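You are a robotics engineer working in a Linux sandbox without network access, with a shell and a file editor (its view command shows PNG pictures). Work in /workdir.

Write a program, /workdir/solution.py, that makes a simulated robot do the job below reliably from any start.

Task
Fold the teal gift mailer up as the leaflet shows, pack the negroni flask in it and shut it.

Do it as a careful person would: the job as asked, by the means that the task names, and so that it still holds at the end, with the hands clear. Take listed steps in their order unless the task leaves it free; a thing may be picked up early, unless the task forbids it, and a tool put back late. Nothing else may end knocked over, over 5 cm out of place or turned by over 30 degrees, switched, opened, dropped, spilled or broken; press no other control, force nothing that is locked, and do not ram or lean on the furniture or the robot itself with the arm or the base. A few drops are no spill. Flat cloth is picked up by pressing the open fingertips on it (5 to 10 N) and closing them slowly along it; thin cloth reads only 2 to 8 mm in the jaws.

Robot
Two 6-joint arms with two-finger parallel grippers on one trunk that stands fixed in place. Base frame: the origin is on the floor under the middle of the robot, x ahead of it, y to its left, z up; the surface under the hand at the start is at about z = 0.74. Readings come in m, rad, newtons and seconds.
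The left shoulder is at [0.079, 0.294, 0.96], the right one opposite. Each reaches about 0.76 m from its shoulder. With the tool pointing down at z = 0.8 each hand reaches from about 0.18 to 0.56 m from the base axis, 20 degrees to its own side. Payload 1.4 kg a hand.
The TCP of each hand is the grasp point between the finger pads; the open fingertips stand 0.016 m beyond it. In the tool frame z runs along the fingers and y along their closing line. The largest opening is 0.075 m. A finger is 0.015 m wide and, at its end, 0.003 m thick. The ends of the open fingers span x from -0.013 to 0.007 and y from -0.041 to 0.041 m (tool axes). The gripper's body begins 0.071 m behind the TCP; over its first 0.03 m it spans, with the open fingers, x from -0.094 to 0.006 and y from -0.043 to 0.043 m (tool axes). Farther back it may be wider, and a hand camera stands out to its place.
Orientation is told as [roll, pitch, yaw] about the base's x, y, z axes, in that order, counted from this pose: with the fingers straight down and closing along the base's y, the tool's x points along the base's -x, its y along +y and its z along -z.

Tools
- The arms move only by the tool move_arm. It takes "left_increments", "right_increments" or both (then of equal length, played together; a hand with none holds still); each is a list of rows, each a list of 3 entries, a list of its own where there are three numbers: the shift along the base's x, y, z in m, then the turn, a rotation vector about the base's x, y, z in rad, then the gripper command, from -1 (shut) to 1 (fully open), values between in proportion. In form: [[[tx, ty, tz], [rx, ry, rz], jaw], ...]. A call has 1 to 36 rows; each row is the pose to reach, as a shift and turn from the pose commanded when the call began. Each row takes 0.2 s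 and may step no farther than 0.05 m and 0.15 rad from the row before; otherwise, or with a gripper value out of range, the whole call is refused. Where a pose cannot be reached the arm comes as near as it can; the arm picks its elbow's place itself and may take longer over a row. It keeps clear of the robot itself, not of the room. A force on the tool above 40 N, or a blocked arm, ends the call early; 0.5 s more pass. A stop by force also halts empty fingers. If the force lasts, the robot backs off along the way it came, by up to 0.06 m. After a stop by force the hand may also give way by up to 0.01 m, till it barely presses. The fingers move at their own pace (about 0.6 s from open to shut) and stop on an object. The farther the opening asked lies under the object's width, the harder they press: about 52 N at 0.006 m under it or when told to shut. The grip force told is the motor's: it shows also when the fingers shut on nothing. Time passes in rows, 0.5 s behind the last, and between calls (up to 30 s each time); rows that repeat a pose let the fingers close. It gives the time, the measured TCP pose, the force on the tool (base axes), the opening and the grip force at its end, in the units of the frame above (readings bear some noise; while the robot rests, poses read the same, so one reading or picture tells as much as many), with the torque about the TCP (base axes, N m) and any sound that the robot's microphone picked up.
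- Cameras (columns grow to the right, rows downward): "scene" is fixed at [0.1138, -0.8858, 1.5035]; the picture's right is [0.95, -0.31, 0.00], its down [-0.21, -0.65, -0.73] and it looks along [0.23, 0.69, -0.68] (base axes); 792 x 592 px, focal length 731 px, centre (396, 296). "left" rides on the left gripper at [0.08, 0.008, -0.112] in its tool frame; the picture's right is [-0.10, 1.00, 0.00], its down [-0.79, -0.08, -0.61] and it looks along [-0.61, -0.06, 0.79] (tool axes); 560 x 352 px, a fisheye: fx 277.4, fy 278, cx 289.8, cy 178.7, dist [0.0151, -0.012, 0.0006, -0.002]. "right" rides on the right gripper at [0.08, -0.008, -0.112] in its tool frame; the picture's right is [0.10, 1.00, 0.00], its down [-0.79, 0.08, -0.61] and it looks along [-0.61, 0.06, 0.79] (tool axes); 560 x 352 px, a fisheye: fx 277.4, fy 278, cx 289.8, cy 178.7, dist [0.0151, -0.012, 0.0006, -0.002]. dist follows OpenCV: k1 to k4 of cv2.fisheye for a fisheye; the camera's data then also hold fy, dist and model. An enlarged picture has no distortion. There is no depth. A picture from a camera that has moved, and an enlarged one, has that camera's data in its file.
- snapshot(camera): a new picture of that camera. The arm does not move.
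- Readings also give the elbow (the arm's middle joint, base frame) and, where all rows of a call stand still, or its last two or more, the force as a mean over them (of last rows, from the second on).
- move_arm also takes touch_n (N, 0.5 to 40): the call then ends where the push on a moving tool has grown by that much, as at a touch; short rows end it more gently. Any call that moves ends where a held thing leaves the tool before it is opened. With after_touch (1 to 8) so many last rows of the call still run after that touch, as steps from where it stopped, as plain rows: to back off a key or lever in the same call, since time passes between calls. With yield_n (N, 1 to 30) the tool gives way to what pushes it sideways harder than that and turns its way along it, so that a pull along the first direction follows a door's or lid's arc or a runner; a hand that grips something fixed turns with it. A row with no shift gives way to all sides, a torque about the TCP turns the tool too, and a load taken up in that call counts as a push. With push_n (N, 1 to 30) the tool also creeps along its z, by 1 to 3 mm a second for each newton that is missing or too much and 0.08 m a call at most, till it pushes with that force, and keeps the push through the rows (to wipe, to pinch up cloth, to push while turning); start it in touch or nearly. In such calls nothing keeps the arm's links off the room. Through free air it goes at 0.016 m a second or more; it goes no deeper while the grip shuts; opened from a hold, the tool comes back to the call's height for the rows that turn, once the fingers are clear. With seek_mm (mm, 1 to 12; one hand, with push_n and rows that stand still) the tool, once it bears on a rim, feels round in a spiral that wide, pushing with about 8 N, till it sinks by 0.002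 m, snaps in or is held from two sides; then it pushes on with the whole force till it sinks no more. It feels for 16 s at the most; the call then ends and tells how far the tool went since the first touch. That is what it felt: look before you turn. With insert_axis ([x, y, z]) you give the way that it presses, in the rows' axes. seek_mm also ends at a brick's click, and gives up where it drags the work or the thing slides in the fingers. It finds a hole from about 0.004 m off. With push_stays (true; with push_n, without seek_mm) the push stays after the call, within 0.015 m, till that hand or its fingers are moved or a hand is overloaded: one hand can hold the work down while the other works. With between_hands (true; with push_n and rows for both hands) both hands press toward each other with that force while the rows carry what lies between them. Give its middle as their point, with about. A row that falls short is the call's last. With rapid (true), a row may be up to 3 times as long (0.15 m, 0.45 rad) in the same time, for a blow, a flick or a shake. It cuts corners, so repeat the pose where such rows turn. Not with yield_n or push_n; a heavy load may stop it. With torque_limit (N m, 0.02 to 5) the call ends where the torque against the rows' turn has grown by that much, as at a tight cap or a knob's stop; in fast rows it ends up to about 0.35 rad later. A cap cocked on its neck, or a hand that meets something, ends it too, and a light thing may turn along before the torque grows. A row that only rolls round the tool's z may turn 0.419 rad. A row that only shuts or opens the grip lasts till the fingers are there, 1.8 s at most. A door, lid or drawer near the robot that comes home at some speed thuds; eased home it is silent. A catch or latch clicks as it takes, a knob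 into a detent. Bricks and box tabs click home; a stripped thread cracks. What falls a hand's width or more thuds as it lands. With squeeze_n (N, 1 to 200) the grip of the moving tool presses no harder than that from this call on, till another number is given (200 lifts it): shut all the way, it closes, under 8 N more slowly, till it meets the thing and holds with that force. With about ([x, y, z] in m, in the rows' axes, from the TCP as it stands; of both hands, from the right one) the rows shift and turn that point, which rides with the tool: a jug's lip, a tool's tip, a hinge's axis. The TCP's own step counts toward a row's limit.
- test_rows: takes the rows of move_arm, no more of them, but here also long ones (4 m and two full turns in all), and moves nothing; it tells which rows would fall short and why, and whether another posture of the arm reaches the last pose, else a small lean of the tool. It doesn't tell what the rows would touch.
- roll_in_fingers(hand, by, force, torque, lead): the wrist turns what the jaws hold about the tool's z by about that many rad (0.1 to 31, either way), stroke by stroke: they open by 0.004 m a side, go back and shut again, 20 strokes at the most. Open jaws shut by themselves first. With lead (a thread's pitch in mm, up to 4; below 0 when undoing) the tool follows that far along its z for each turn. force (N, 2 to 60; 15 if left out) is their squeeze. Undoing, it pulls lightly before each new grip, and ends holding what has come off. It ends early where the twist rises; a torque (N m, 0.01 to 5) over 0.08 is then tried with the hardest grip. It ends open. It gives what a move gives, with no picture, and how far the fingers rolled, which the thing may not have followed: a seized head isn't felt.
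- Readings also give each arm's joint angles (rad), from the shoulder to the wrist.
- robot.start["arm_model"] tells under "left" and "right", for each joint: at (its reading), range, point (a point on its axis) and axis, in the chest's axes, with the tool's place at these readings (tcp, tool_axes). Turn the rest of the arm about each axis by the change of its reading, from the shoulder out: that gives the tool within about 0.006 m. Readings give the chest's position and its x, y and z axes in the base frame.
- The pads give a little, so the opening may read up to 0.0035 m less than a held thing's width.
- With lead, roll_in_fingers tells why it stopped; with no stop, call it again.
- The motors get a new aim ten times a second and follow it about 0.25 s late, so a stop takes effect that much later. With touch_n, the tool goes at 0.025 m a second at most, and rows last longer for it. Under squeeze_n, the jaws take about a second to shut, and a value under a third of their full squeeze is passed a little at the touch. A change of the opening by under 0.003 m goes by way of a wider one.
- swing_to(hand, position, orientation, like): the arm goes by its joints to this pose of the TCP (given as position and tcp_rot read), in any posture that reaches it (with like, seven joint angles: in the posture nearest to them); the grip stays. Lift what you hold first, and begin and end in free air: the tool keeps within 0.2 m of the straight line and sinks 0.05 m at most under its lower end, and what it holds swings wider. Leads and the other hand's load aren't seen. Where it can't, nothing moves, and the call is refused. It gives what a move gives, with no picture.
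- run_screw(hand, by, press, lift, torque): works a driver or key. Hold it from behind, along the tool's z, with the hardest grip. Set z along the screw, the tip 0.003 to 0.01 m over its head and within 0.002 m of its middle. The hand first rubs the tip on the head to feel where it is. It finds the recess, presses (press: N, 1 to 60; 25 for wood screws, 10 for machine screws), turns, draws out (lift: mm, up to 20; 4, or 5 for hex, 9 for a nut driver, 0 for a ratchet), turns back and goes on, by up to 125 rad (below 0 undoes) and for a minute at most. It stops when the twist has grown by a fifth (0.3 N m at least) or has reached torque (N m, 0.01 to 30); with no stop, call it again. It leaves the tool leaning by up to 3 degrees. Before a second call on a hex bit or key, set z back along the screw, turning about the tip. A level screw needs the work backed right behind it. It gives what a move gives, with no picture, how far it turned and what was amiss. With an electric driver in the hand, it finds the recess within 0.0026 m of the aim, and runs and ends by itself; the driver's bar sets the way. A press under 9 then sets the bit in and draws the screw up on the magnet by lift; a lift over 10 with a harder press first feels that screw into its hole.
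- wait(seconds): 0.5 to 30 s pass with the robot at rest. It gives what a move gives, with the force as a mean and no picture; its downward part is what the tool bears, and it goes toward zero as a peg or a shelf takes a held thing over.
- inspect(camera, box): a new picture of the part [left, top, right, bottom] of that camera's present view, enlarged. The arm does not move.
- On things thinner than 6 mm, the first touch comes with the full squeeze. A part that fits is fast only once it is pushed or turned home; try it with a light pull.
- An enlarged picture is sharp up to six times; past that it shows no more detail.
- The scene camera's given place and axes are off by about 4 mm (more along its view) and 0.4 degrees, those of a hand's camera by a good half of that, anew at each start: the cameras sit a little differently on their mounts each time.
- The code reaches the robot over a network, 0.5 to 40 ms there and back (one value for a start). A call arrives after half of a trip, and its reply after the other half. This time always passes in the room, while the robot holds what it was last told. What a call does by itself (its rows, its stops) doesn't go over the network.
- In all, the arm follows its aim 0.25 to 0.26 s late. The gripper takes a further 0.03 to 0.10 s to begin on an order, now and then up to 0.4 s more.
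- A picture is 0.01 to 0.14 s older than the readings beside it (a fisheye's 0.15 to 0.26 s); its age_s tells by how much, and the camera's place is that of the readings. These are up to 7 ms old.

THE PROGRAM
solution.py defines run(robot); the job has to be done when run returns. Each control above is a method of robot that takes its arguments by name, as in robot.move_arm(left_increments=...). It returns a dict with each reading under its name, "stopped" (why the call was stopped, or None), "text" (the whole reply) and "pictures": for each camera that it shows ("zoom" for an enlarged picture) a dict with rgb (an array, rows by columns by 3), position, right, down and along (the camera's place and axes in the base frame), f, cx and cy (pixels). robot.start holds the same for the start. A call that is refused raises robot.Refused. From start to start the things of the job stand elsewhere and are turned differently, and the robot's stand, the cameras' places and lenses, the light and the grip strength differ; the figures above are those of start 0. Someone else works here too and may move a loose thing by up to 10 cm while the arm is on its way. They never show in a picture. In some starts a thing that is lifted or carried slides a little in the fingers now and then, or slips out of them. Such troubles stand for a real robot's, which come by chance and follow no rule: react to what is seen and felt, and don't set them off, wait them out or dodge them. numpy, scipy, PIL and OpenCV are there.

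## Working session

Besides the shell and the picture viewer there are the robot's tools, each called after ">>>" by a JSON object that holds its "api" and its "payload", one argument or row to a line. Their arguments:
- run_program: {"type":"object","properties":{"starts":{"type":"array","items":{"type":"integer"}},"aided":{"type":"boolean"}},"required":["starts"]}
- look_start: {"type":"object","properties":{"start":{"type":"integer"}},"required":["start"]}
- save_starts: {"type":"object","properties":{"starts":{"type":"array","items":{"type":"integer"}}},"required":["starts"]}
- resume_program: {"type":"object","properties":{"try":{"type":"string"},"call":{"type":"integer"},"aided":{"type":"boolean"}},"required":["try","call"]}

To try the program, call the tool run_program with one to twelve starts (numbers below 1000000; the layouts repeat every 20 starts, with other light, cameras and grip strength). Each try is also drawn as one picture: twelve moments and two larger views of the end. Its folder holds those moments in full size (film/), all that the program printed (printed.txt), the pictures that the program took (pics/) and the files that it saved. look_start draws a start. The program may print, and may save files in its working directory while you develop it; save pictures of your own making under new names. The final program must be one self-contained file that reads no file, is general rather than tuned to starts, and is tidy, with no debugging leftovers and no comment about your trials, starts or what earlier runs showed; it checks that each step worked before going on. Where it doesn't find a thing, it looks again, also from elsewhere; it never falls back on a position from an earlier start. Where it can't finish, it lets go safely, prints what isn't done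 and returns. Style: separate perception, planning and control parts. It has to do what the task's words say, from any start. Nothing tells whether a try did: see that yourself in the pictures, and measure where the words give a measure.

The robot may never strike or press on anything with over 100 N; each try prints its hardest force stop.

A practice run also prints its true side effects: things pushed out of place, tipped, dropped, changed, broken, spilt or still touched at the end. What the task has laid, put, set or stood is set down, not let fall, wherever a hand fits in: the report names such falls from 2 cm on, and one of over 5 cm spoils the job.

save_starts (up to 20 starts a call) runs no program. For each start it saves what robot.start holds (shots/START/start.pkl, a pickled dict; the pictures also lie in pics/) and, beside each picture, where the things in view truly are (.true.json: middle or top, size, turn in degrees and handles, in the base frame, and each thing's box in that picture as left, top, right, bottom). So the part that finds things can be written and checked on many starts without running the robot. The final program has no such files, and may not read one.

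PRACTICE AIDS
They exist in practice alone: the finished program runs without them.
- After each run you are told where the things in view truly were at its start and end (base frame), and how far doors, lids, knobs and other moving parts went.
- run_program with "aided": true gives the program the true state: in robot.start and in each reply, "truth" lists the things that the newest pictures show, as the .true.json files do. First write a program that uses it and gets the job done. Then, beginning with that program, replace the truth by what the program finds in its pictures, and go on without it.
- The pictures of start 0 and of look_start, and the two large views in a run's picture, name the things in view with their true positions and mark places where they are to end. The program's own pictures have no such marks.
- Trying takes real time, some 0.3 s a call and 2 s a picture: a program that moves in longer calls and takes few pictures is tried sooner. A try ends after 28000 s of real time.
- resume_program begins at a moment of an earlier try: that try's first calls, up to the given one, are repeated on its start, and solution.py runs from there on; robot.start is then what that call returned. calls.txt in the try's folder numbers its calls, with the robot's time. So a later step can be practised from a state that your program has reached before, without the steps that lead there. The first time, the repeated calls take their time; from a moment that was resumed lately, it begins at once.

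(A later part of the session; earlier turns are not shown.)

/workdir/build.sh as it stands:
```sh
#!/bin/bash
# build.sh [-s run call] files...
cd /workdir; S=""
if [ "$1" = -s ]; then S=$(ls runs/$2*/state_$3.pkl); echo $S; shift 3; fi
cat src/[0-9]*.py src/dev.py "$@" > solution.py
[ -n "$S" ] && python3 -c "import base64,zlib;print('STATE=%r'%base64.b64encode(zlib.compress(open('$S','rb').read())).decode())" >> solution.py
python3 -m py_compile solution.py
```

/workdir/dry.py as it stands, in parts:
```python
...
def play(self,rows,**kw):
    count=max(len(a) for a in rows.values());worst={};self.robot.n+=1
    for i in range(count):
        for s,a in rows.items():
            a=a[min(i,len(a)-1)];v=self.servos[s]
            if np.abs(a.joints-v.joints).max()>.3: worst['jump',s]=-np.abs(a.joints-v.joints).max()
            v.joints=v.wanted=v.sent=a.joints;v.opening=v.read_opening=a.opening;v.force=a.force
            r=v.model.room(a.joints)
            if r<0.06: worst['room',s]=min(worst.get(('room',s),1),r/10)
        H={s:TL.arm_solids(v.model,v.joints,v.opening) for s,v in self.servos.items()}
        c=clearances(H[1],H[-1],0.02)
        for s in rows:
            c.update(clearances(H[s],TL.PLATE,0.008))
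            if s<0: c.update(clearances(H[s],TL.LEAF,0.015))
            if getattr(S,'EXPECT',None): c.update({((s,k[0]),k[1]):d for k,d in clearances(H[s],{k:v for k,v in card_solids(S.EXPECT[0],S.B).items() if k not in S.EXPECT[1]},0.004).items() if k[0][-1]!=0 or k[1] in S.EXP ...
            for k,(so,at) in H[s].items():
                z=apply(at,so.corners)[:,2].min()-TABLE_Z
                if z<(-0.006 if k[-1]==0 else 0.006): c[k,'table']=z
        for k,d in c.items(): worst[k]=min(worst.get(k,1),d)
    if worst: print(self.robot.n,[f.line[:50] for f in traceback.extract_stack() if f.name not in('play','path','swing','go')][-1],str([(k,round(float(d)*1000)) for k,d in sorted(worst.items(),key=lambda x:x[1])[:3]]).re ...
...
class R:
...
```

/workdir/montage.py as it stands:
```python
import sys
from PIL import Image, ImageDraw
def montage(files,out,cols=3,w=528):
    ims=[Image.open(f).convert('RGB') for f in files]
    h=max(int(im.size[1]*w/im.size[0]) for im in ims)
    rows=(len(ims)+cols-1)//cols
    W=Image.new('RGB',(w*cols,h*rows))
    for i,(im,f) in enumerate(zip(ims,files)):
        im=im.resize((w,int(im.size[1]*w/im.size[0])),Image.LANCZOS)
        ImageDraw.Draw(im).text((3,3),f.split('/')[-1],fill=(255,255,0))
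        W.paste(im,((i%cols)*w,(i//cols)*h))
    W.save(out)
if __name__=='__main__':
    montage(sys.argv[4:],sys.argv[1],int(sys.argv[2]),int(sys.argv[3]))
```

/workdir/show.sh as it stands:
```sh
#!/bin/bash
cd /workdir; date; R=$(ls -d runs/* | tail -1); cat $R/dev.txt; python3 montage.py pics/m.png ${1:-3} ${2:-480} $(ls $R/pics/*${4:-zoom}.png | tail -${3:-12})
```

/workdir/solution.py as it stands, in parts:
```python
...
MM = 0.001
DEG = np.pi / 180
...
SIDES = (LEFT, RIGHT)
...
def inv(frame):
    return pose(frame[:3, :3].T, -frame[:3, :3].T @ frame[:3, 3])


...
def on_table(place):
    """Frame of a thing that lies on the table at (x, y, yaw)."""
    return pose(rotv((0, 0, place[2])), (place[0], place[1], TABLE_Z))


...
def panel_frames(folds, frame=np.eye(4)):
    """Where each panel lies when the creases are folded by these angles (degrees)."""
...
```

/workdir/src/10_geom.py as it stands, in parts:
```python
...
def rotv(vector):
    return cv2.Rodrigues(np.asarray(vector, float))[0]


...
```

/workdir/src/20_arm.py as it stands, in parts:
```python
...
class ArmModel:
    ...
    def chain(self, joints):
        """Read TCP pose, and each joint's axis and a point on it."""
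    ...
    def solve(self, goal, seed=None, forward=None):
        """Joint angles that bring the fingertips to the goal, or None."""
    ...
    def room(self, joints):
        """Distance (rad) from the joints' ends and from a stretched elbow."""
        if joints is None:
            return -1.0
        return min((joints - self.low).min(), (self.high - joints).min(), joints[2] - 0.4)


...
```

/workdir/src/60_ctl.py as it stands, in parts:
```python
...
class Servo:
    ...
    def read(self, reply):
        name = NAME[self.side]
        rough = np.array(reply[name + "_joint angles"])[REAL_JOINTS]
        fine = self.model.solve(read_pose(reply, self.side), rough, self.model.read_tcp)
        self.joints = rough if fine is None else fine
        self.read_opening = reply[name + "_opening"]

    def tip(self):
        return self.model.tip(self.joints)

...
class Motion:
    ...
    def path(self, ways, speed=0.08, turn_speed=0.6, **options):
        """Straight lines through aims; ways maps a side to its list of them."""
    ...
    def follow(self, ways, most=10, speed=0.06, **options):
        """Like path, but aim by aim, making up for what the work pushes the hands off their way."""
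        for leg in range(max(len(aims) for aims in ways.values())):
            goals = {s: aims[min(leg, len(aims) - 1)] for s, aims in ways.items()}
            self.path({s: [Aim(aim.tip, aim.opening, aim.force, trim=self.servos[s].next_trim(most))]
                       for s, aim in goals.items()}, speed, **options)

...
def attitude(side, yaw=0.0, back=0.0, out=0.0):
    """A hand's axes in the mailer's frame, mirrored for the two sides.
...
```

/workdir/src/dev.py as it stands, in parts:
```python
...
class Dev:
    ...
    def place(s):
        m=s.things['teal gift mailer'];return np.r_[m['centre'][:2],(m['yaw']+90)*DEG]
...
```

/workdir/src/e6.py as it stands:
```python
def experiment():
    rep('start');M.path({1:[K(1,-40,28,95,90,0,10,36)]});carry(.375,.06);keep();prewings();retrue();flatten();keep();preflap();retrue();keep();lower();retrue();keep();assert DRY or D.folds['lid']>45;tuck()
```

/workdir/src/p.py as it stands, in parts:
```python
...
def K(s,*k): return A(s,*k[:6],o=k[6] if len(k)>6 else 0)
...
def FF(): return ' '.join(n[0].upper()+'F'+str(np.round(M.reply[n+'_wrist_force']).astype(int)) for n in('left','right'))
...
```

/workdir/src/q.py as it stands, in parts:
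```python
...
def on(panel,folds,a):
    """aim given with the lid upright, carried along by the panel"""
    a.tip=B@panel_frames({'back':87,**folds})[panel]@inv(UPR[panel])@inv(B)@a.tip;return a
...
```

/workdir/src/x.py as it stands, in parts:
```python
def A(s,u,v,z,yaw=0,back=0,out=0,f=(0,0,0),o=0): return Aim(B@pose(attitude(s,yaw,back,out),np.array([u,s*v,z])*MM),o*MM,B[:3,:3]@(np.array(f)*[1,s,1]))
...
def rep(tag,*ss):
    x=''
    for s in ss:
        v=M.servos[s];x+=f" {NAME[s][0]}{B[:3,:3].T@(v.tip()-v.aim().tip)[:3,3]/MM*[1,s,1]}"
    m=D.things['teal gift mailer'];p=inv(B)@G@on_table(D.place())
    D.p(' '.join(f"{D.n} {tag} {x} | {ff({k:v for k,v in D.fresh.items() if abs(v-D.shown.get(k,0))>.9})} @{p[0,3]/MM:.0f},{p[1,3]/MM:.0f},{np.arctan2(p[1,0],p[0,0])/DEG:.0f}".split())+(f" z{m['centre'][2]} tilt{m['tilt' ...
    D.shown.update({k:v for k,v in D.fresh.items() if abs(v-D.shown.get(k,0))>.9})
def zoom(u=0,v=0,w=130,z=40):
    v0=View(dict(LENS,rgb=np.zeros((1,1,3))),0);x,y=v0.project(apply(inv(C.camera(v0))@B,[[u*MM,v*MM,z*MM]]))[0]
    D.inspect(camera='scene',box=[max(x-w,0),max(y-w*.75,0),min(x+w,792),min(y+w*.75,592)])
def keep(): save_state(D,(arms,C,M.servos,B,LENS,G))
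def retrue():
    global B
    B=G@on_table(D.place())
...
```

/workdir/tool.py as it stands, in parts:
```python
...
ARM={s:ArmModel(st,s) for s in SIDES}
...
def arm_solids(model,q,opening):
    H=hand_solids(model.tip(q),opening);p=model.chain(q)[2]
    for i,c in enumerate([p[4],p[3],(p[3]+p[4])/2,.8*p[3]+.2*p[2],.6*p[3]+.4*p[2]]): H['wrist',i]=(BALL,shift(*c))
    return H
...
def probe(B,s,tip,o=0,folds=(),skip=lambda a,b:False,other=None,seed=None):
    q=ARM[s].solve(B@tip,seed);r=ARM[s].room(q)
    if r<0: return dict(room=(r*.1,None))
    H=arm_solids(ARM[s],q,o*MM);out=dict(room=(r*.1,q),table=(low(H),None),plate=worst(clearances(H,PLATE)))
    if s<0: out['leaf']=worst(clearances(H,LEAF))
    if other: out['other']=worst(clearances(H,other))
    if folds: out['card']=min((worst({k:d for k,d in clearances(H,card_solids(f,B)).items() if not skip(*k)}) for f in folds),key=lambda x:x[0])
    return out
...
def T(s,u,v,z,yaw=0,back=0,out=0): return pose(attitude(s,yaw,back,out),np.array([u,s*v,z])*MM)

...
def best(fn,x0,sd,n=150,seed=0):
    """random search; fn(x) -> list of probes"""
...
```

View /workdir/start0/pics/000_scene.png

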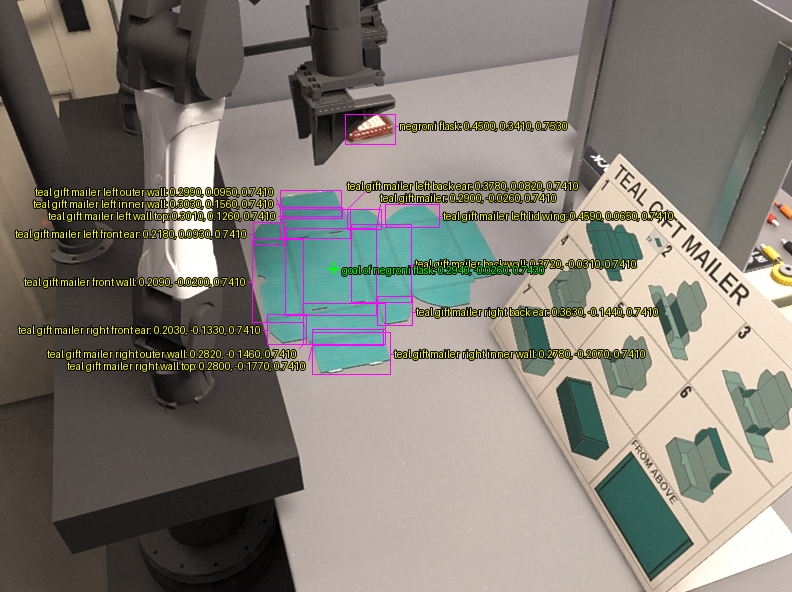

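```bash
cd /workdir && sed -n 956,983p runs/063_start0/solution.py; cat runs/063_start0/dev.txt | head -30; cat > s6.py <<'E'
from tool import *
TRAY={'front':90,'back':87}
for s in SIDES: TRAY.update({(k,s):90 for k in('front ear','back ear','outer','top','inner')})
UPR=panel_frames({'back':90})
def wingtip(s,w,d,z,out):
    return panel_frames({'back':87,'lid':3,('wing',s):w})['wing',s]@inv(UPR['wing',s])@T(s,54,82+d,z,90,0,out)
for s in (1,-1):
  for peak in (140,150):
    def fn(p):
        x,y,yaw,out,by,bb,bo=p;B=on_table((x*MM,y*MM,yaw*DEG));r=[]
        t=T(-s,-40,96,25,by,bb,bo);pb=probe(B,-s,t,0,[TRAY],lambda a,b:a[-1]==0);r.append(pb)
        if pb['room'][0]<0: return r+r+r
        O=arm_solids(ARM[-s],pb['room'][1],0);q=None
        for w in (0,80,peak):
            pr=probe(B,s,wingtip(s,w,32,124,out),0,[{**TRAY,'lid':3,('wing',s):w,('wing',-s):88}],lambda a,b:b==('wing',s),O,q);q=pr['room'][1]
            if q is not None: pr['elbow']=((163*DEG-q[2])*.1,None)
            r.append(pr)
        return r
    print(s,peak);best(fn,[390,40,-s*20,42,45,0,50],[15,25,10,4,20,8,5],n=90)
E
time timeout 280 python3 s6.py
```

```text
def prewings(peak=110):
    P=lambda s,w,b,o,f=0:on(('wing',s),{('wing',s):w},A(s,54,109+b*.59,116+b*.81,90,0,36,o=o,f=(0,0,-f)))
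    both=lambda *ks:{s:[P(s,*k) for k in ks] for s in SIDES}
    M.path({s:[K(s,-10,190,170,90,-5,30,60),K(s,58,175,160,90,0,36,60)] for s in SIDES},.15,1)
    M.path(both((0,30,60),(0,0,60),(0,0,0),(0,0,0,2)),.1);rep('pinch %s'%[M.servos[s].read_opening for s in SIDES],1,-1)
    two=lambda *ws:M.path({s:[P(s,w[s<0],0,0,2) for w in ws] for s in SIDES})
    two((25,20),(50,40),(80,55),(peak,60));rep(FF(),1,-1);D.wait(seconds=4)
    two((80,70),(62,85),(60,peak));rep(FF(),1,-1);D.wait(seconds=4);two((60,85),(60,62))
    M.path(both((61,0,30),(61,60,30)));rep('rel')
def preflap(s=1,peak=125):
    def P(f,pitch,b,o,F=0,L=-3,n=0):
        a=on('flap',{'lid':L,'flap':f},A(s,54+n,15+b*.5,196+b*.87,90,0,30,o=o,f=(F*.2,0,-F)))
        a.tip[:3,:3]=B[:3,:3]@rotv((0,-(pitch+L-3)*DEG,0))@attitude(s,90,0,30);return a
    park(-s);M.path({s:[K(s,0,130,230,90,-10,30,60),P(0,5,40,60)]},.15,1)
    M.path({s:[P(0,3,0,60),P(0,3,0,0),P(0,3,0,0,10)]},.1);rep('pinch %.1f'%(M.servos[s].read_opening/MM),s)
    for k in ((20,23,0,0,12),(45,48,0,0,12),(70,73,0,0,10),(85,70,0,12,8,-3,-4),(105,70,0,16,8,-3,-5),(peak,70,0,20,8,-3,-4)):
        M.path({s:[P(*k)]});rep(f'{k[0]} {FF()}',s)
    zoom(z=100);D.snapshot(camera=NAME[s]);D.wait(seconds=5);rep('held')
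    M.path({s:[P(100,70,0,24,0,0,-8),P(70,70,0,34,0,0),P(70,65,45,34,0,0)]});rep('rel')
def wings():
    P=lambda s,L,w,r,d,n,F,*att:at(on(('wing',s),{'lid':L,('wing',s):w},A(s,54+n,82+d,56.3+r,f=(0,-F,0))),s,*att)
    both=lambda *ks:{s:[P(s,*k) for k in ks] for s in SIDES}
    M.path({s:[K(s,-30,170,170,60,-15,35)] for s in SIDES},.15,1)
    M.path(both((0,50,72,36,25,0,90,0,55)),.1);rep('beside')
    for k in [(0,65,72,35,3,1,90,0,55),(0,85,72,35,3,4,90,0,55),(0,100,72,35,3,6,90,0,55),(20,100,72,35,3,6,90,-5,55),(38,100,72,35,3,6,90,-10,55),(56,100,72,35,3,6,90,-15,55)]:
        M.follow(both(k),4);rep(f'{k[:2]} {FF()}',1,-1)
    zoom();D.snapshot(camera='left');D.wait(seconds=4)
    M.path(both((56,90,72,35,25,0,90,-15,55)));rep('let go');D.wait(seconds=3);rep('later')
314 start | lid=-1.5 front=91 back=85 Rtop=83 Ltop=88 Rinner=96 Linner=91 Router=90 Rwing=-1.3 Rbear=89 Rfear=90 Louter=90 @-1,1,1
316 pinch [0.0022, 0.0022] l[ 0.3 -0.7 -1.7] r[ 0.9 0.1 -1.5] | Rwing=1.4 Lbear=89 lid=2.0 @1,1,-0
317 LF[-1 3 2] RF[-1 -2 0] l[ 0.2 0.6 -0.3] r[-1.5 2. -1.4] | Lwing=108 Rwing=61 flap=-6.4 @-1,-2,1
319 LF[-2 1 0] RF[-1 -3 1] l[ 1.2 1.5 -1.5] r[-0.1 -2.1 -0. ] | Lwing=60 Rwing=109 flap=-4.9 @-0,2,-0
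322 rel | Rwing=62 flap=-1.4 @-2,-0,1
== checkpoint 322
325 pinch 2.2 l[ 2.3 -0.5 -3.1] | flap=4.5 lid=-2.5 @-0,0,-0
326 20 LF[ 0 1 11] RF[1 1 0] l[-2.1 1.6 -4.1] | flap=20 lid=2.8 @1,0,-0 z0.743 tilt2
327 45 LF[1 0 8] RF[2 1 0] l[-1.2 1.5 -6. ] | flap=47 lid=1.0 @-0,0,-0 z0.742 tilt1
328 70 LF[ 0 -1 6] RF[ 2 -1 0] l[-2.7 1.3 -7.8] | flap=71 @-0,0,-1
329 85 LF[-2 2 6] RF[0 1 0] l[ 0.7 1.2 -0.9] | flap=68 lid=3.0 @-0,0,-1
330 105 LF[-1 0 7] RF[1 0 0] l[3. 0.9 4.7] | flap=81 lid=-0.1 @-0,0,-1
331 125 LF[-2 2 7] RF[1 1 0] l[3.8 0.8 3.3] | flap=104 @-0,0,-1 z0.744 tilt2
334 held | flap=105 lid=-1.4 Lfear=90 @-0,0,-1 z0.743 tilt2
335 rel | flap=61 lid=1.5 @-0,0,-1
== checkpoint 335
337 beside | @0,0,-0
338 (0, 65) LF[ 2 2 -1] RF[ 4 0 -1] l[-0.9 0.2 2.3] r[-1.3 -1.3 1.3] | Rwing=74 Lwing=71 @0,0,-0
339 (0, 85) LF[ 3 2 -1] RF[-1 -2 0] l[-0.5 -2. 1.9] r[-1. -2.2 0.9] | Rwing=93 Lwing=92 @0,0,-0
340 (0, 100) LF[2 2 0] RF[-3 -3 0] l[-1. -3.3 1.8] r[-0.1 -1.9 0.8] | Rwing=106 Lwing=111 @-2,-0,1
341 (20, 100) LF[ 4 1 -1] RF[ 3 0 -1] l[-3.2 -3.8 3.5] r[-2.1 -3.6 4.2] | Lwing=63 Rwing=62 lid=0.1 @-3,-0,1
342 (38, 100) LF[2 0 0] RF[ 1 -1 1] l[-3.3 -1.7 -0.1] r[-3.7 0. 0.2] | @-3,-0,1
343 (56, 100) LF[0 1 2] RF[ 1 -1 2] l[-3.4 -1.1 -1.2] r[-1.1 0.2 -1. ] | @-3,-0,1
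347 let go | @-3,-0,1
348 later | @-3,-0,1
== checkpoint 349
1 140
[402.  29.  -9.  63.  -0.  -4.  58.] | card=13(rail, (wing, -1)) |  |  | card=10(rail, flap)
1 150
[400.  30. -11.  68.  19.   1.  66.] | table=13 card=15((finger, 1, 2), (wing, -1)) | room=9 |  | room=10 card=0(rail, flap)
-1 140
[381.  89.  17.  53.  -8.  -8.  56.] | plate=15 card=14((finger, -1, 1), (outer, 1)) | leaf=14 |  | card=5(rail, flap)
-1 150
[372.  92.  23.  54.  29.   8.  53.] | plate=14 card=1(rail, (wing, 1)) | leaf=16 |  | room=-1
real	0m15.813s
user	0m15.395s
sys	0m0.194s
```

```bash
cd /workdir && cat > s7.py <<'E'
exec(open('s6.py').read().split('for s in (1,-1):')[0])
for s in (1,-1):
 for x,y in((380,60),(400,60),(420,50),(400,0),(400,-110)):
  for yaw in (0,-15*s):
   o=[]
   for out in(45,55):
    B=on_table((x*MM,y*MM,yaw*DEG));pb=probe(B,-s,T(-s,-35,96,28,15,-4,55),0,[TRAY],lambda a,b:a[-1]==0);q=None
    O=arm_solids(ARM[-s],pb['room'][1],0) if pb['room'][0]>0 else None
    r=[]
    for w in (0,50,100,125,145):
        pr=probe(B,s,wingtip(s,w,32,124,out),0,[],None,O,q);q=pr['room'][1];r.append(pr)
        if q is None: break
    o.append(f"{out}: {say(r[0])} / {w} {say(r[-1])} {None if q is None else (q/DEG).round().astype(int)}")
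   print(s,x,y,yaw,say(pb),'|',' | '.join(o))
E
time timeout 280 python3 s7.py
```

```text
1 380 60 0 card=7((finger, 1, 2), (wing, -1)) | 45:  / 145  [ 41  35  87  64 135  99] | 55:  / 145 room=19 [ 45  39  85  70 144 107]
1 380 60 -15 card=7((finger, 1, 2), (wing, -1)) | 45:  / 145  [ 41  29  96  46 134  78] | 55: room=14 / 145  [ 45  31  99  43 145  81]
1 400 60 0 card=7((finger, 1, 2), (wing, -1)) | 45:  / 145  [ 39  37  83  64 135  96] | 55:  / 145  [ 43  42  81  69 144 104]
1 400 60 -15 card=7((finger, 1, 2), (wing, -1)) | 45:  / 145  [ 39  32  92  45 134  75] | 55: room=10 / 145  [ 43  33  96  42 144  78]
1 420 50 0 leaf=11 card=7((finger, 1, 2), (wing, -1)) | 45:  / 145  [ 39  42  75  67 135  95] | 55:  / 145  [ 42  46  73  71 144 102]
1 420 50 -15 card=7((finger, 1, 2), (wing, -1)) | 45: room=15 / 145  [ 39  36  85  47 134  74] | 55: room=3 / 145  [ 42  37  89  43 144  76]
1 400 0 0 leaf=-0 card=7((finger, 1, 2), (wing, -1)) | 45:  / 145 room=17 [ 45  49  62  78 134 104] | 55:  / 145 room=3 [ 48  55  57  86 143 113]
1 400 0 -15 card=7((finger, 1, 2), (wing, -1)) | 45:  / 145  [ 45  42  75  58 135  83] | 55:  / 145  [ 49  44  76  58 145  87]
1 400 -110 0 leaf=-28 card=7((finger, 1, 2), (wing, -1)) | 45:  / 145 room=-100 None | 55:  / 145 room=-100 None
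1 400 -110 -15 leaf=1 card=7((finger, 1, 2), (wing, -1)) | 45:  / 145 room=-100 None | 55:  / 145 room=-100 None
-1 380 60 0 card=7((finger, -1, 2), (wing, 1)) | 45: leaf=12 / 145 room=-16 None | 55: leaf=5 / 145 room=-100 None
-1 380 60 15 card=7((finger, -1, 2), (wing, 1)) | 45: leaf=5 / 145  [ 52  54  55  74 135  93] | 55: leaf=0 / 145 room=18 [ 55  57  53  77 145  99]
-1 400 60 0 card=7((finger, -1, 2), (wing, 1)) | 45: leaf=8 / 145 room=-100 None | 55: leaf=5 / 145 room=-100 None
-1 400 60 15 card=7((finger, -1, 2), (wing, 1)) | 45: leaf=0 / 145  [ 50  57  48  75 135  90] | 55: leaf=-3 / 145 room=18 [ 53  60  47  78 145  95]
-1 420 50 0 card=7((finger, -1, 2), (wing, 1)) | 45: leaf=-2 / 145 room=-100 None | 55: leaf=-6 / 145 room=-100 None
-1 420 50 15 card=7((finger, -1, 2), (wing, 1)) | 45: leaf=-11 / 145  [ 48  58  46  74 135  87] | 55: leaf=-21 / 145  [ 51  60  47  74 145  91]
-1 400 0 0 card=7((finger, -1, 2), (wing, 1)) | 45: leaf=-15 / 145 room=17 [ 45  49  62  78 134 104] | 55: leaf=-24 / 145 room=3 [ 48  55  57  86 143 113]
-1 400 0 15 card=7((finger, -1, 2), (wing, 1)) | 45: leaf=-37 / 145  [ 45  42  75  58 135  83] | 55: leaf=-47 / 145  [ 49  44  76  58 145  87]
-1 400 -110 0 card=7((finger, -1, 2), (wing, 1)) | 45: leaf=-31 / 145  [ 34  30  95  54 135  88] | 55: leaf=-33 / 145  [ 37  33  96  55 145  94]
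-1 400 -110 15 card=7((finger, -1, 2), (wing, 1)) | 45: room=10 leaf=-49 / 145  [ 33  25 104  36 133  67] | 55: room=-7 / 0 room=-7 None
real	0m2.107s
user	0m2.194s
sys	0m0.038s
```

```bash
cd /workdir && python3 - <<'E'
s=open('src/q.py').read()
s=s[:s.index('def prewings')]+'''def place(): return np.r_[B[:2,3],np.arctan2(B[1,0],B[0,0])]
def wing(s,end,peak,secs):
    global B
    P=lambda w,o,b=0,up=0:on(('wing',s),{'lid':2,('wing',s):w},A(s,54,114+b*.77,124+b*.64+up,90,0,50,o=o))
    stop=lambda v=96.5,z=28:K(-s,-40,v,z,15,-15,52)
    M.path({s:[K(s,0,160,170,90,-5,35,60),P(0,60,30)],-s:[K(-s,-50,160,150,30,-15,35),stop(125,45)]},.15,1)
    M.path({s:[P(0,60),P(0,0),P(0,0)],-s:[stop()]},.1);rep('pinch %.1f'%(M.servos[s].read_opening/MM),1,-1)
    p0=place();end=np.array(end)*(1,1,DEG)
    for ws in ((20,40,60),(75,90,105),(120,130),(peak,)):
        ways={1:[],-1:[]}
        for w in ws:
            B=on_table(p0+(end-p0)*np.clip((w-20)/100,0,1));ways[s].append(P(w,0));ways[-s].append(stop())
        M.path(ways);rep(f'{w} {FF()}',1,-1)
    zoom(z=100);D.wait(seconds=secs);rep('held')
    M.path({s:[P(125,0),P(105,0),P(88,0),P(88,30),P(88,30,0,50)]});rep('rel');retrue()
def preflap(s=1,peak=125):
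    def P(f,pitch,b,o,F=0,L=-3,n=0):
        a=on('flap',{'lid':L,'flap':f},A(s,54+n,15+b*.5,196+b*.87,90,0,30,o=o,f=(F*.2,0,-F)))
        a.tip[:3,:3]=B[:3,:3]@rotv((0,-(pitch+L-3)*DEG,0))@attitude(s,90,0,30);return a
    M.path({s:[K(s,20,90,235,70,-15,25,60),P(0,5,40,60)]},.15,1)
    M.path({s:[P(0,3,0,60),P(0,3,0,0),P(0,3,0,0,10)]},.1);rep('pinch %.1f'%(M.servos[s].read_opening/MM),s)
    for k in ((20,23,0,0,12),(45,48,0,0,12),(70,73,0,0,10),(85,70,0,12,8,-3,-4),(105,70,0,16,8,-3,-5),(peak,70,0,20,8,-3,-4)):
        M.path({s:[P(*k)]});rep(f'{k[0]} {FF()}',s)
    D.wait(seconds=5);rep('held')
    M.path({s:[P(100,70,0,24,0,0,-8),P(70,70,0,34,0,0),P(70,65,45,34,0,0)]});rep('rel')
def vee(L,f,pitch,o,n=0,d=30,out=45,v=5):
    a=on('flap',{'back':90,'lid':L,'flap':f},A(-1,55.3+n,v,160.8+d,o=o));R=B[:3,:3]@rotv((0,-pitch*DEG,0))
    a.tip[:3,:3]=R@attitude(-1,90,0,out);a.tip[:3,3]+=R@[o/2*MM,0,3*MM];return a
def lidpt(L,r,pitch,o,F=0,n=0,out=45,v=5):
    a=on('lid',{'back':90,'lid':L},A(-1,55.3+n,v,56.3+r,o=o,f=(0,0,-F)));R=B[:3,:3]@rotv((0,-pitch*DEG,0))
    a.tip[:3,:3]=R@attitude(-1,90,0,out);a.tip[:3,3]+=R@[-o/2*MM,0,3*MM];return a
def tuck():
    at=(-15,16,45)
    M.path({1:[K(1,-10,150,210,50,-15,30),K(1,20,185,100,0,0,35),K(1,80,150,50,-15,8,45),K(1,72,60,30,*at),K(1,61,30,28,*at)]},.15,1);rep('stop',1)
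    M.path({-1:[K(-1,-50,150,60,30,-15,45),K(-1,-50,130,190,70,-10,40,50),vee(0,58,0,50,25)]},.15,1)
    for k in ((5,60,0,50),(20,66,10,50),(35,76,22,50),(47,90,35,50),(55,102,45,50),(60,112,52,50),(66,112,52,50),(71,108,52,50)):
        M.follow({-1:[vee(*k)]},6);rep(f'{k[:2]} {FF()}',1,-1);k[0]>50 and D.snapshot(camera='right')
    keep()
    for k in ((73,78,48,72),(80,78,35,72),(88,78,22,72),(90,78,20,72,10)):
        M.follow({-1:[lidpt(*k)]},6);rep(f'{k[:2]} {FF()}',1,-1)
    D.wait(seconds=10);M.path({-1:[lidpt(90,78,20,72,0,70)]});rep('off');D.snapshot(camera='right');D.wait(seconds=20);rep('later');zoom()
'''
open('src/q.py','w').write(s)
open('src/e6.py','w').write('''def experiment():
    rep('start');wing(-1,(.375,.05,18),145,5);wing(1,(.38,.06,-3),145,30);keep();preflap();retrue();keep();tuck()
''')
s=open('dry.py').read()
s=s.replace("            r=v.model.room(a.joints)\n","            r=min(v.model.room(a.joints),166*DEG-a.joints[2])\n")
open('dry.py','w').write(s)
E
./build.sh -s 069 318 src/x.py src/p.py src/q.py src/e6.py && timeout 250 python3 dry.py
```

```text
runs/069_start0/state_318.pkl
320 M.path({s:[K(s,0,160,170,90,-5,35,60),P(0,60,30)], [((camera, (leaf, 14)), 12)]
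321 M.path({s:[P(0,60),P(0,0),P(0,0)],-s:[stop()]},.1) [((camera, (leaf, 14)), 12)]
324 M.path(ways);rep(f'{w} {FF()}',1,-1) [((room, 1), 6)]
325 M.path(ways);rep(f'{w} {FF()}',1,-1) [((room, 1), 6)]
328 M.path({s:[K(s,0,160,170,90,-5,35,60),P(0,60,30)], [((jump, 1), -334), (((wrist, 0), (leaf, 14)), 3), ((camera, plate), 7)]
329 M.path({s:[P(0,60),P(0,0),P(0,0)],-s:[stop()]},.1) [((motor, (leaf, 14)), 15), (((wrist, 0), (leaf, 14)), 15)]
336 M.path({s:[K(s,20,90,235,70,-15,25,60),P(0,5,40,60 [((jump, 1), -305)]
dry done
```

>>> {"api": "resume_program", "payload": {
  "try": "069_start0",
  "call": 318,
  "aided": true
}}

```text
start 0: the program ran to its end; ended at 522 s after 7 calls; force stops 0; side effects: gift right dust is still touched; gift left side is still touched; picture: runs/070_start0/film.png
truly, at the start (base frame, m): teal gift mailer middle [0.29, -0.026, 0.741], turned -94.0 degrees; negroni flask middle [0.45, 0.341, 0.753], turned 97.0 degrees; teal gift mailer inside top [0.294, -0.026, 0.743], turned -94.0 degrees; teal gift mailer left inner wall middle [0.303, 0.156, 0.741], turned to 0.0 degrees (shut 90.0, open 0.0); teal gift mailer left wall top middle [0.301, 0.126, 0.741], turned to 0.0 degrees (shut 90.0, open 0.0); teal gift mailer left outer wall middle [0.299, 0.095, 0.741], turned to -0.0 degrees (shut 90.0, open 0.0); teal gift mailer left back ear middle [0.378, 0.082, 0.741], turned to 0.0 degrees (shut 90.0, open 0.0); teal gift mailer right outer wall middle [0.282, -0.146, 0.741], turned to -0.0 degrees (shut 90.0, open 0.0); teal gift mailer right front ear middle [0.203, -0.133, 0.741], turned to -0.0 degrees (shut 90.0, open 0.0); teal gift mailer front wall middle [0.209, -0.02, 0.741], turned to 0.0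 degrees (shut 90.0, open 0.0); teal gift mailer left front ear middle [0.218, 0.093, 0.741], turned to -0.0 degrees (shut 90.0, open 0.0); teal gift mailer right wall top middle [0.28, -0.177, 0.741], turned to 0.0 degrees (shut 90.0, open 0.0); teal gift mailer left lid wing middle [0.459, 0.065, 0.741], turned to 0.0 degrees (shut 90.0, open 0.0); teal gift mailer right back ear middle [0.363, -0.144, 0.741], turned to 0.0 degrees (shut 90.0, open 0.0); teal gift mailer back wall middle [0.372, -0.031, 0.741], turned to -0.0 degrees (shut 90.0, open 0.0); teal gift mailer right inner wall middle [0.278, -0.207, 0.741], turned to 0.0 degrees (shut 90.0, open 0.0)
truly, at the end (base frame, m): teal gift mailer middle [0.383, 0.052, 0.741], turned -74.0 degrees; negroni flask middle [0.386, 0.051, 0.756], turned 19.0 degrees; teal gift mailer inside top [0.387, 0.053, 0.743], turned -74.0 degrees; teal gift mailer right lid wing middle [0.444, -0.006, 0.85], turned to 117.5 degrees (shut 90.0, open 0.0); teal gift mailer left outer wall middle [0.357, 0.142, 0.769], turned to 89.5 degrees (shut 90.0, open 0.0); teal gift mailer left wall top middle [0.358, 0.139, 0.797], turned to 88.2 degrees (shut 90.0, open 0.0); teal gift mailer left inner wall middle [0.359, 0.135, 0.77], turned to 91.1 degrees (shut 90.0, open 0.0); teal gift mailer lid middle [0.441, 0.069, 0.849], turned to 3.5 degrees (shut 90.0, open 0.0); teal gift mailer left back ear middle [0.389, 0.148, 0.77], turned to 89.4 degrees (shut 90.0, open 0.0); teal gift mailer right wall top middle [0.408, -0.035, 0.797], turned to 82.9 degrees (shut 90.0, open 0.0); teal gift mailer tuck flap middle [0.443, 0.07, 0.925], turned to 0.6 degrees (shut 90.0, open 0.0); teal gift mailer right inner wall middle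 [0.407, -0.031, 0.77], turned to 96.3 degrees (shut 90.0, open 0.0); teal gift mailer right back ear middle [0.44, -0.025, 0.77], turned to 89.4 degrees (shut 90.0, open 0.0); teal gift mailer front wall middle [0.332, 0.037, 0.769], turned to 90.8 degrees (shut 90.0, open 0.0); teal gift mailer right outer wall middle [0.409, -0.038, 0.769], turned to 89.5 degrees (shut 90.0, open 0.0); teal gift mailer right front ear middle [0.38, -0.043, 0.767], turned to 89.5 degrees (shut 90.0, open 0.0)
truly, parts that move: teal gift mailer left inner wall turns from 90 (shut) to 0 (open) degrees: 0 at the start, 0 to 91.1 on the way, 91.1 at the end; teal gift mailer left wall top turns from 90 (shut) to 0 (open) degrees: 0 at the start, 0 to 88.3 on the way, 88.2 at the end; teal gift mailer left outer wall turns from 90 (shut) to 0 (open) degrees: -0 at the start, -0 to 89.5 on the way, 89.5 at the end; teal gift mailer left back ear turns from 90 (shut) to 0 (open) degrees: 0 at the start, 0 to 89.4 on the way, 89.4 at the end; teal gift mailer right outer wall turns from 90 (shut) to 0 (open) degrees: -0 at the start, -0 to 89.5 on the way, 89.5 at the end; teal gift mailer right front ear turns from 90 (shut) to 0 (open) degrees: -0 at the start, -0 to 89.5 on the way, 89.5 at the end; teal gift mailer front wall turns from 90 (shut) to 0 (open) degrees: 0 at the start, 0 to 90.8 on the way, 90.8 at the end; teal gift mailer left front ear turns from 90 (shut) to 0 (open) degrees: -0 at the start, -0 to -0 on the way, -0 at the end
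```

```bash
cd /workdir && ./show.sh 3 480 9 '[tm]'
```

```text
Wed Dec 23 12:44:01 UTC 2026
319 start | front=91 Ltop=88 Linner=91 Louter=90 Lbear=89 back=85 Lwing=-1.0 Rtop=83 Rfear=90 Rinner=96 Router=90 @0,0,-0
321 pinch 2.2 l[-0.2 0.1 -1. ] r[ 0.2 0.3 -2. ] | Rbear=89 lid=3.9 @0,0,-0
322 60 LF[ 1 1 -1] RF[ 0 -2 -1] l[-0.3 0.9 -1.2] r[-3.4 0.2 -0.8] | Rwing=58 @-1,1,-1
323 105 LF[0 1 0] RF[-1 -3 0] l[-0.7 1.5 -1.3] r[-0.8 -2.4 -0.4] | Rwing=104 @0,2,-1
  !! 324 move_arm ["left hand out of reach, approached as far as the arm can: row 2 (row 2: the arm would meet the robot's body; short by 0.006 m and 0.035 rad)"]
FAILED [('experiment', "rep('start');wing(-1,(.375,.05,18),145,5);wing(1,("), ('wing', "M.path(ways);rep(f'{w} {FF()}',1,-1)"), ('path', 'self.play(rows, **options)')] an arm was stopped on its way
```

View /workdir/pics/m.png

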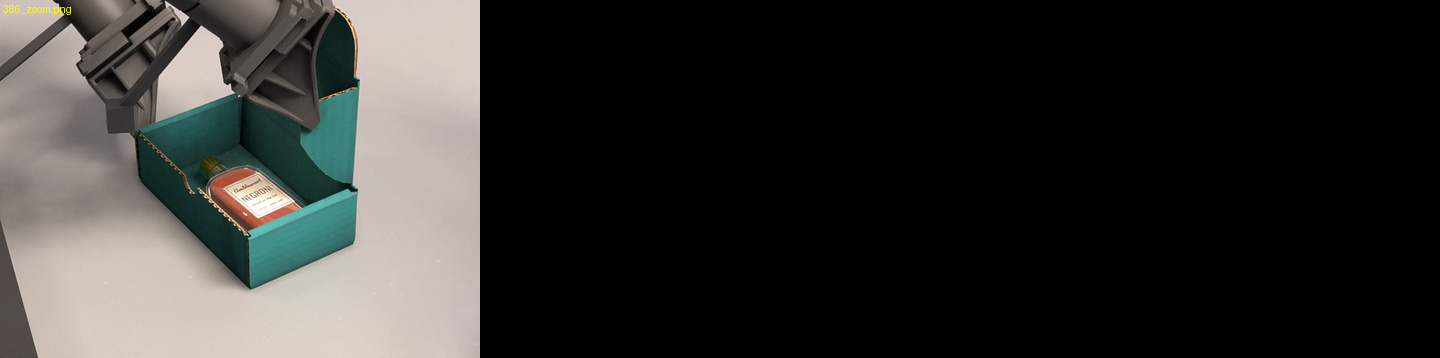

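```bash
cd /workdir && cat > s7.py <<'E'
exec(open('s6.py').read().split('for s in (1,-1):')[0])
s=-1
for pl in((.375,.05,18),(.39,.04,15),(.39,.06,20)):
  B=on_table(np.array(pl)*(1,1,DEG));q=None
  for w in(0,50,100,125,145): q=ARM[s].solve(B@wingtip(s,w,32,124,50),q)
  O=arm_solids(ARM[s],q,0);print(pl,(q/DEG).round())
  for at in((15,-15,52),(15,-15,40),(15,-5,45),(45,-5,45),(60,0,45),(80,0,50),(-20,0,45)):
    p=probe(B,1,T(1,-40,96.5,40,*at),0,[TRAY],lambda a,b:a[-1]==0,O);print(at,say(p),(p['room'][1]/DEG).round(),ARM[1].chain(p['room'][1])[2][3]*1000)
E
timeout 280 python3 s7.py
```

```text
(0.375, 0.05, 18) [ 53.  49.  64.  67. 140.  90.]
(15, -15, 52) plate=6 other=17(rail, camera) card=14((finger, -1, 1), (outer, 1)) [ 11.  21. 164. -48.  55.  28.] [212.2 271.4 958.3]
(15, -15, 40) plate=-0 other=5(rail, camera) card=11((finger, -1, 1), (outer, 1)) [ 18.  11. 158. -27.  68.  28.] [226.8 247.3 990.1]
(15, -5, 45) plate=14 other=13(rail, camera) card=5((finger, -1, 2), (wing, 1)) [ 11.  17. 152. -19.  55.  24.] [259.  261.2 983.6]
(45, -5, 45) plate=16 other=5(rail, camera) card=5(rail, (wing, 1)) [ 15.  13. 153. -19.  57.  -2.] [250.  247.5 994.9]
(60, 0, 45) other=1(rail, camera) card=6(rail, (wing, 1)) [ 16.  13. 150. -12.  54. -17.] [ 261.9  243.  1000.6]
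(80, 0, 50) other=-1((finger, -1, 2), camera) card=11((finger, -1, 1), (outer, 1)) [ 16.  12. 155. -21.  50. -34.] [240.5 249.2 992.1]
(-20, 0, 45) other=15(rail, camera) card=11(rail, (wing, 1)) [  6.  24. 149. -15.  50.  52.] [275.7 277.7 966.9]
(0.39, 0.04, 15) [ 51.  51.  62.  69. 140.  92.]
(15, -15, 52) plate=15 other=17(rail, camera) card=14((finger, -1, 1), (outer, 1)) [ 11.  22. 157. -42.  53.  25.] [240.  266.5 959.8]
(15, -15, 40) other=5(rail, camera) card=11((finger, -1, 1), (outer, 1)) [ 17.  15. 152. -23.  66.  25.] [252.6 241.7 991.1]
(15, -5, 45) other=13(rail, camera) card=5((finger, -1, 2), (wing, 1)) [ 11.  21. 145. -14.  53.  21.] [286.8 254.8 984.7]
(45, -5, 45) other=5(rail, camera) card=5(rail, (wing, 1)) [ 15.  17. 146. -14.  55.  -5.] [276.8 241.  996.1]
(60, 0, 45) other=1(rail, camera) card=6(rail, (wing, 1)) [ 16.  17. 143.  -7.  52. -20.] [ 288.9  236.1 1001.8]
(80, 0, 50) other=-1((finger, -1, 2), camera) card=11((finger, -1, 1), (outer, 1)) [ 15.  16. 149. -16.  49. -38.] [268.  243.  993.8]
(-20, 0, 45) other=15(rail, camera) card=11(rail, (wing, 1)) [  7.  27. 142.  -9.  49.  49.] [304.7 271.3 967.7]
(0.39, 0.06, 20) [ 53.  53.  58.  66. 140.  86.]
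(15, -15, 52) plate=9 other=17(rail, camera) card=14((finger, -1, 1), (outer, 1)) [  9.  21. 162. -47.  55.  28.] [219.6 275.6 958.3]
(15, -15, 40) plate=10 other=5(rail, camera) card=11((finger, -1, 1), (outer, 1)) [ 15.  12. 157. -26.  68.  28.] [235.  251.9 990.1]
(15, -5, 45) other=13(rail, camera) card=5((finger, -1, 2), (wing, 1)) [  9.  18. 150. -19.  55.  24.] [266.7 267.  983.6]
(45, -5, 45) other=5(rail, camera) card=5(rail, (wing, 1)) [ 13.  14. 151. -18.  57.  -2.] [258.2 252.9 994.9]
(60, 0, 45) other=1(rail, camera) card=6(rail, (wing, 1)) [ 14.  14. 148. -11.  54. -17.] [ 270.3  248.9 1000.6]
(80, 0, 50) other=-1((finger, -1, 2), camera) card=11((finger, -1, 1), (outer, 1)) [ 14.  13. 154. -20.  50. -34.] [248.7 254.3 992.2]
(-20, 0, 45) other=15(rail, camera) card=11(rail, (wing, 1)) [  4.  24. 147. -14.  50.  52.] [282.6 284.2 966.9]
```

```bash
cd /workdir && sed -i 's/166\*DEG/161*DEG/' dry.py && sed -i 's/K(-s,-40,v,z,15,-15,52)/K(-s,-42,v,z,15,-10,52)/' src/q.py && sed -i 's/(.375,.05,18)/(.39,.04,15)/' src/e6.py && ./build.sh -s 069 318 src/x.py src/p.py src/q.py src/e6.py && timeout 250 python3 dry.py
```

```text
runs/069_start0/state_318.pkl
320 M.path({s:[K(s,0,160,170,90,-5,35,60),P(0,60,30)], [((camera, (leaf, 14)), 12)]
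321 M.path({s:[P(0,60),P(0,0),P(0,0)],-s:[stop()]},.1) [((camera, (leaf, 14)), 12)]
328 M.path({s:[K(s,0,160,170,90,-5,35,60),P(0,60,30)], [(((wrist, 0), (leaf, 14)), -11), ((motor, (leaf, 14)), -1), (((wrist, 2), (leaf, 14)), 14)]
329 M.path({s:[P(0,60),P(0,0),P(0,0)],-s:[stop()]},.1) [((motor, (leaf, 14)), 1), (((wrist, 0), (leaf, 14)), 3), (((wrist, 0), (leaf, 0)), 15)]
330 M.path(ways);rep(f'{w} {FF()}',1,-1) [((motor, (leaf, 14)), 8)]
336 M.path({s:[K(s,20,90,235,70,-15,25,60),P(0,5,40,60 [((jump, 1), -305)]
345 M.path({s:[P(100,70,0,24,0,0,-8),P(70,70,0,34,0,0) [((room, 1), 4)]
dry done
```

>>> {"api": "resume_program", "payload": {
  "try": "069_start0",
  "call": 318,
  "aided": true
}}

```text
start 0: the program ran to its end; ended at 658 s after 54 calls; force stops 0; side effects: none; picture: runs/071_start0/film.png
truly, at the start (base frame, m): teal gift mailer middle [0.29, -0.026, 0.741], turned -94.0 degrees; negroni flask middle [0.45, 0.341, 0.753], turned 97.0 degrees; teal gift mailer inside top [0.294, -0.026, 0.743], turned -94.0 degrees; teal gift mailer left inner wall middle [0.303, 0.156, 0.741], turned to 0.0 degrees (shut 90.0, open 0.0); teal gift mailer left wall top middle [0.301, 0.126, 0.741], turned to 0.0 degrees (shut 90.0, open 0.0); teal gift mailer left outer wall middle [0.299, 0.095, 0.741], turned to -0.0 degrees (shut 90.0, open 0.0); teal gift mailer left back ear middle [0.378, 0.082, 0.741], turned to 0.0 degrees (shut 90.0, open 0.0); teal gift mailer right outer wall middle [0.282, -0.146, 0.741], turned to -0.0 degrees (shut 90.0, open 0.0); teal gift mailer right front ear middle [0.203, -0.133, 0.741], turned to -0.0 degrees (shut 90.0, open 0.0); teal gift mailer front wall middle [0.209, -0.02, 0.741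], turned to 0.0 degrees (shut 90.0, open 0.0); teal gift mailer left front ear middle [0.218, 0.093, 0.741], turned to -0.0 degrees (shut 90.0, open 0.0); teal gift mailer right wall top middle [0.28, -0.177, 0.741], turned to 0.0 degrees (shut 90.0, open 0.0); teal gift mailer left lid wing middle [0.459, 0.065, 0.741], turned to 0.0 degrees (shut 90.0, open 0.0); teal gift mailer right back ear middle [0.363, -0.144, 0.741], turned to 0.0 degrees (shut 90.0, open 0.0); teal gift mailer back wall middle [0.372, -0.031, 0.741], turned to -0.0 degrees (shut 90.0, open 0.0); teal gift mailer right inner wall middle [0.278, -0.207, 0.741], turned to 0.0 degrees (shut 90.0, open 0.0)
truly, at the end (base frame, m): teal gift mailer middle [0.337, 0.07, 0.741], turned -89.0 degrees; negroni flask middle [0.34, 0.063, 0.756], turned 4.0 degrees; teal gift mailer inside top [0.341, 0.07, 0.743], turned -89.0 degrees; teal gift mailer tuck flap middle [0.311, 0.069, 0.886], turned to 56.7 degrees (shut 90.0, open 0.0); teal gift mailer lid middle [0.362, 0.07, 0.841], turned to 30.3 degrees (shut 90.0, open 0.0); teal gift mailer back wall middle [0.39, 0.071, 0.769], turned to 91.2 degrees (shut 90.0, open 0.0); teal gift mailer right lid wing middle [0.346, -0.014, 0.831], turned to 84.2 degrees (shut 90.0, open 0.0); teal gift mailer right wall top middle [0.338, -0.02, 0.797], turned to 82.9 degrees (shut 90.0, open 0.0); teal gift mailer left back ear middle [0.365, 0.16, 0.767], turned to 89.5 degrees (shut 90.0, open 0.0); teal gift mailer left lid wing middle [0.343, 0.153, 0.831], turned to 86.9 degrees (shut 90.0, open 0.0); teal gift mailer front wall middle [0.28, 0.069, 0.768], turned to 83.5 degrees (shut 90.0, open 0.0); teal gift mailer right inner wall middle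 [0.338, -0.017, 0.77], turned to 96.3 degrees (shut 90.0, open 0.0); teal gift mailer right front ear middle [0.305, -0.021, 0.77], turned to 89.4 degrees (shut 90.0, open 0.0); teal gift mailer right outer wall middle [0.338, -0.024, 0.769], turned to 89.5 degrees (shut 90.0, open 0.0); teal gift mailer left wall top middle [0.335, 0.16, 0.797], turned to 88.1 degrees (shut 90.0, open 0.0); teal gift mailer left inner wall middle [0.335, 0.156, 0.77], turned to 91.2 degrees (shut 90.0, open 0.0)
truly, parts that move: teal gift mailer left inner wall turns from 90 (shut) to 0 (open) degrees: 0 at the start, 0 to 91.2 on the way, 91.2 at the end; teal gift mailer left wall top turns from 90 (shut) to 0 (open) degrees: 0 at the start, 0 to 88.3 on the way, 88.1 at the end; teal gift mailer left outer wall turns from 90 (shut) to 0 (open) degrees: -0 at the start, -0 to 89.5 on the way, 89.5 at the end; teal gift mailer left back ear turns from 90 (shut) to 0 (open) degrees: 0 at the start, 0 to 89.5 on the way, 89.5 at the end; teal gift mailer right outer wall turns from 90 (shut) to 0 (open) degrees: -0 at the start, -0 to 90.4 on the way, 89.5 at the end; teal gift mailer right front ear turns from 90 (shut) to 0 (open) degrees: -0 at the start, -0 to 89.4 on the way, 89.4 at the end; teal gift mailer front wall turns from 90 (shut) to 0 (open) degrees: 0 at the start, 0 to 90.9 on the way, 83.5 at the end; teal gift mailer left front ear turns from 90 (shut) to 0 (open) degrees: -0 at the start, -0 to 89.5 on the way, 89.5 at the end
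```

```bash
cd /workdir && ./show.sh 3 480 9 '[tm]'
```

```text
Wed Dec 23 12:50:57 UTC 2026
319 start | front=91 Ltop=88 Linner=91 Louter=90 Lbear=89 back=85 Lwing=-1.0 Rtop=83 Rinner=96 Router=90 Rbear=89 @0,0,-0
321 pinch 2.2 l[-0.5 0.1 -0.9] r[ 0.3 0.3 -2. ] | lid=3.9 @0,0,-0
322 60 LF[ 2 2 -2] RF[-2 -3 -1] l[-0.6 0.5 -0.8] r[-3.1 0.2 -0.7] | Rwing=58 @-1,1,-1
323 105 LF[ 1 1 -1] RF[-2 -4 0] l[-0.2 1.2 -0.7] r[-1.6 -1.1 -0.4] | Rwing=104 @0,1,-1
324 130 LF[ 2 1 -3] RF[-2 -4 1] l[-0.7 0.7 -0.6] r[ 1.6 -3.2 0.7] | Rwing=129 @1,1,-0
325 145 LF[0 0 3] RF[-2 -4 0] l[-0.3 -0.2 -0.2] r[ 6.1 -4.8 0.8] | Rwing=145 @5,1,1
327 held | @1,-1,-1
328 rel | Rwing=84 lid=0.6 @-0,-3,-2
330 pinch 2.2 l[ 2. 0.2 -0.6] r[0.2 0.3 1.5] | lid=4.1 @3,2,-0
331 60 LF[ 4 -1 -1] RF[ 3 -1 -3] l[-1.1 0.4 -0.1] r[-0.8 1. -0.5] | Lwing=56 @-1,-0,2
332 105 LF[-1 4 0] RF[ 2 -2 -2] l[1.6 0.1 2.1] r[-1.1 2. -1. ] | Lwing=102 Router=90 @1,-2,1
333 130 LF[-1 3 0] RF[ 2 -2 -2] l[ 5.2 -0.6 2.7] r[-1.9 1.2 -1.2] | Lwing=129 @3,-2,-0
334 145 LF[-1 3 0] RF[-2 -2 -1] l[ 9. -2.2 2.9] r[-0.5 0.8 -0.9] | Lwing=146 lid=5.3 @7,-3,-1
336 held | @4,-1,-0
337 rel | Router=90 Lwing=87 lid=0.8 @-1,3,3
== checkpoint 337
339 pinch 2.0 l[ 1.5 0.2 -4.9] | flap=4.3 lid=-2.5 @-0,0,-0
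340 20 LF[0 1 9] RF[-1 0 0] l[-7.8 1.8 -5.3] | flap=17 lid=3.3 @-1,1,-1
341 45 LF[0 1 8] RF[0 0 0] l[-4.3 0.9 -7.3] | flap=45 lid=1.5 @-1,1,-0
342 70 LF[-1 -1 7] RF[ 0 0 -1] l[-2.5 1. -9.1] | flap=71 @-1,1,-1
343 85 LF[-3 2 6] RF[-1 0 -2] l[ 0.1 0.3 -1.6] | flap=68 @-1,1,-1
344 105 LF[-1 0 8] RF[ 0 0 -1] l[3.3 0.6 4.8] | flap=80 lid=-0.5 @-1,1,-1
345 125 LF[-2 0 6] RF[0 0 0] l[4.7 0.3 6.4] | flap=96 @-1,1,-1 z0.744 tilt3
346 held | flap=97 @-1,1,-1 z0.744 tilt3
347 rel | flap=56 lid=1.5 @-1,1,-1
== checkpoint 347
348 stop l[-3.9 0.3 0.9] | @-7,2,3
350 (5, 60) LF[ 6 0 -3] RF[5 2 1] l[-0.7 -1.3 -0.2] r[ 0.6 -0.5 2. ] | flap=66 lid=8.1 @-7,2,3
351 (20, 66) LF[ 5 0 -2] RF[3 1 2] l[-0.7 -1.3 -0.2] r[-2.5 1.5 -0.8] | flap=88 back=89 lid=12 @-7,2,3
352 (35, 76) LF[ 3 -1 -2] RF[1 0 3] l[-0.7 -1.3 -0.1] r[-1.6 2.6 -0.6] | flap=99 back=91 lid=25 @-7,2,3
353 (47, 90) LF[ 4 0 -2] RF[-1 -2 4] l[-0.6 -1.3 -0. ] r[-0.3 0.9 0.4] | flap=95 lid=31 @-6,4,2
354 (55, 102) LF[ 4 1 -2] RF[0 0 3] l[-0.6 -1.3 -0. ] r[-0.6 -2.3 1.3] | flap=92 lid=40 Rwing=87 @-2,6,1
356 (60, 112) LF[ 3 0 -2] RF[0 0 2] l[ 0.7 -1.6 -0.2] r[-2.3 -1.3 -2.3] | flap=89 lid=48 Lfear=90 @2,7,1
358 (66, 112) LF[ 4 0 -2] RF[-2 -1 6] l[ 1.6 -1.8 -0.8] r[ 2.8 -2.8 7.6] | @3,7,1
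  !! 360 move_arm ['stopped in row 1 (right hand): the held thing left the tool; the commanded pose is now the measured one']
361 (71, 108) LF[1 0 0] RF[0 0 5] l[ 1.4 -2. -1.4] r[ 3.2 -1.8 4.9] | flap=56 lid=51 Rwing=88 @1,7,1
== checkpoint 362
363 (73, 78) LF[0 0 0] RF[ 0 -6 14] l[ 1.4 -2. -1.3] r[14.5 -7.1 28.1] | lid=46 @2,13,-0
364 (80, 78) LF[0 0 0] RF[ 3 -4 10] l[ 1.4 -2. -1.3] r[21.5 -7.3 25.2] | front=86 @2,13,-0
365 (88, 78) LF[1 0 0] RF[2 1 8] l[ 1.4 -2. -1.3] r[ 17.7 -13.8 21.2] | lid=53 front=84 @-10,21,1
366 (90, 78) LF[-1 0 0] RF[-4 -6 21] l[ 1.4 -2. -1.3] r[ 16.7 -12.6 15.4] | @-10,21,1
  !! 368 move_arm ['stopped in row 5 (right hand): the held thing left the tool; the commanded pose is now the measured one']
369 off | lid=30 Rwing=84 @-47,6,2
371 later | Rfear=89 @-47,6,2
```

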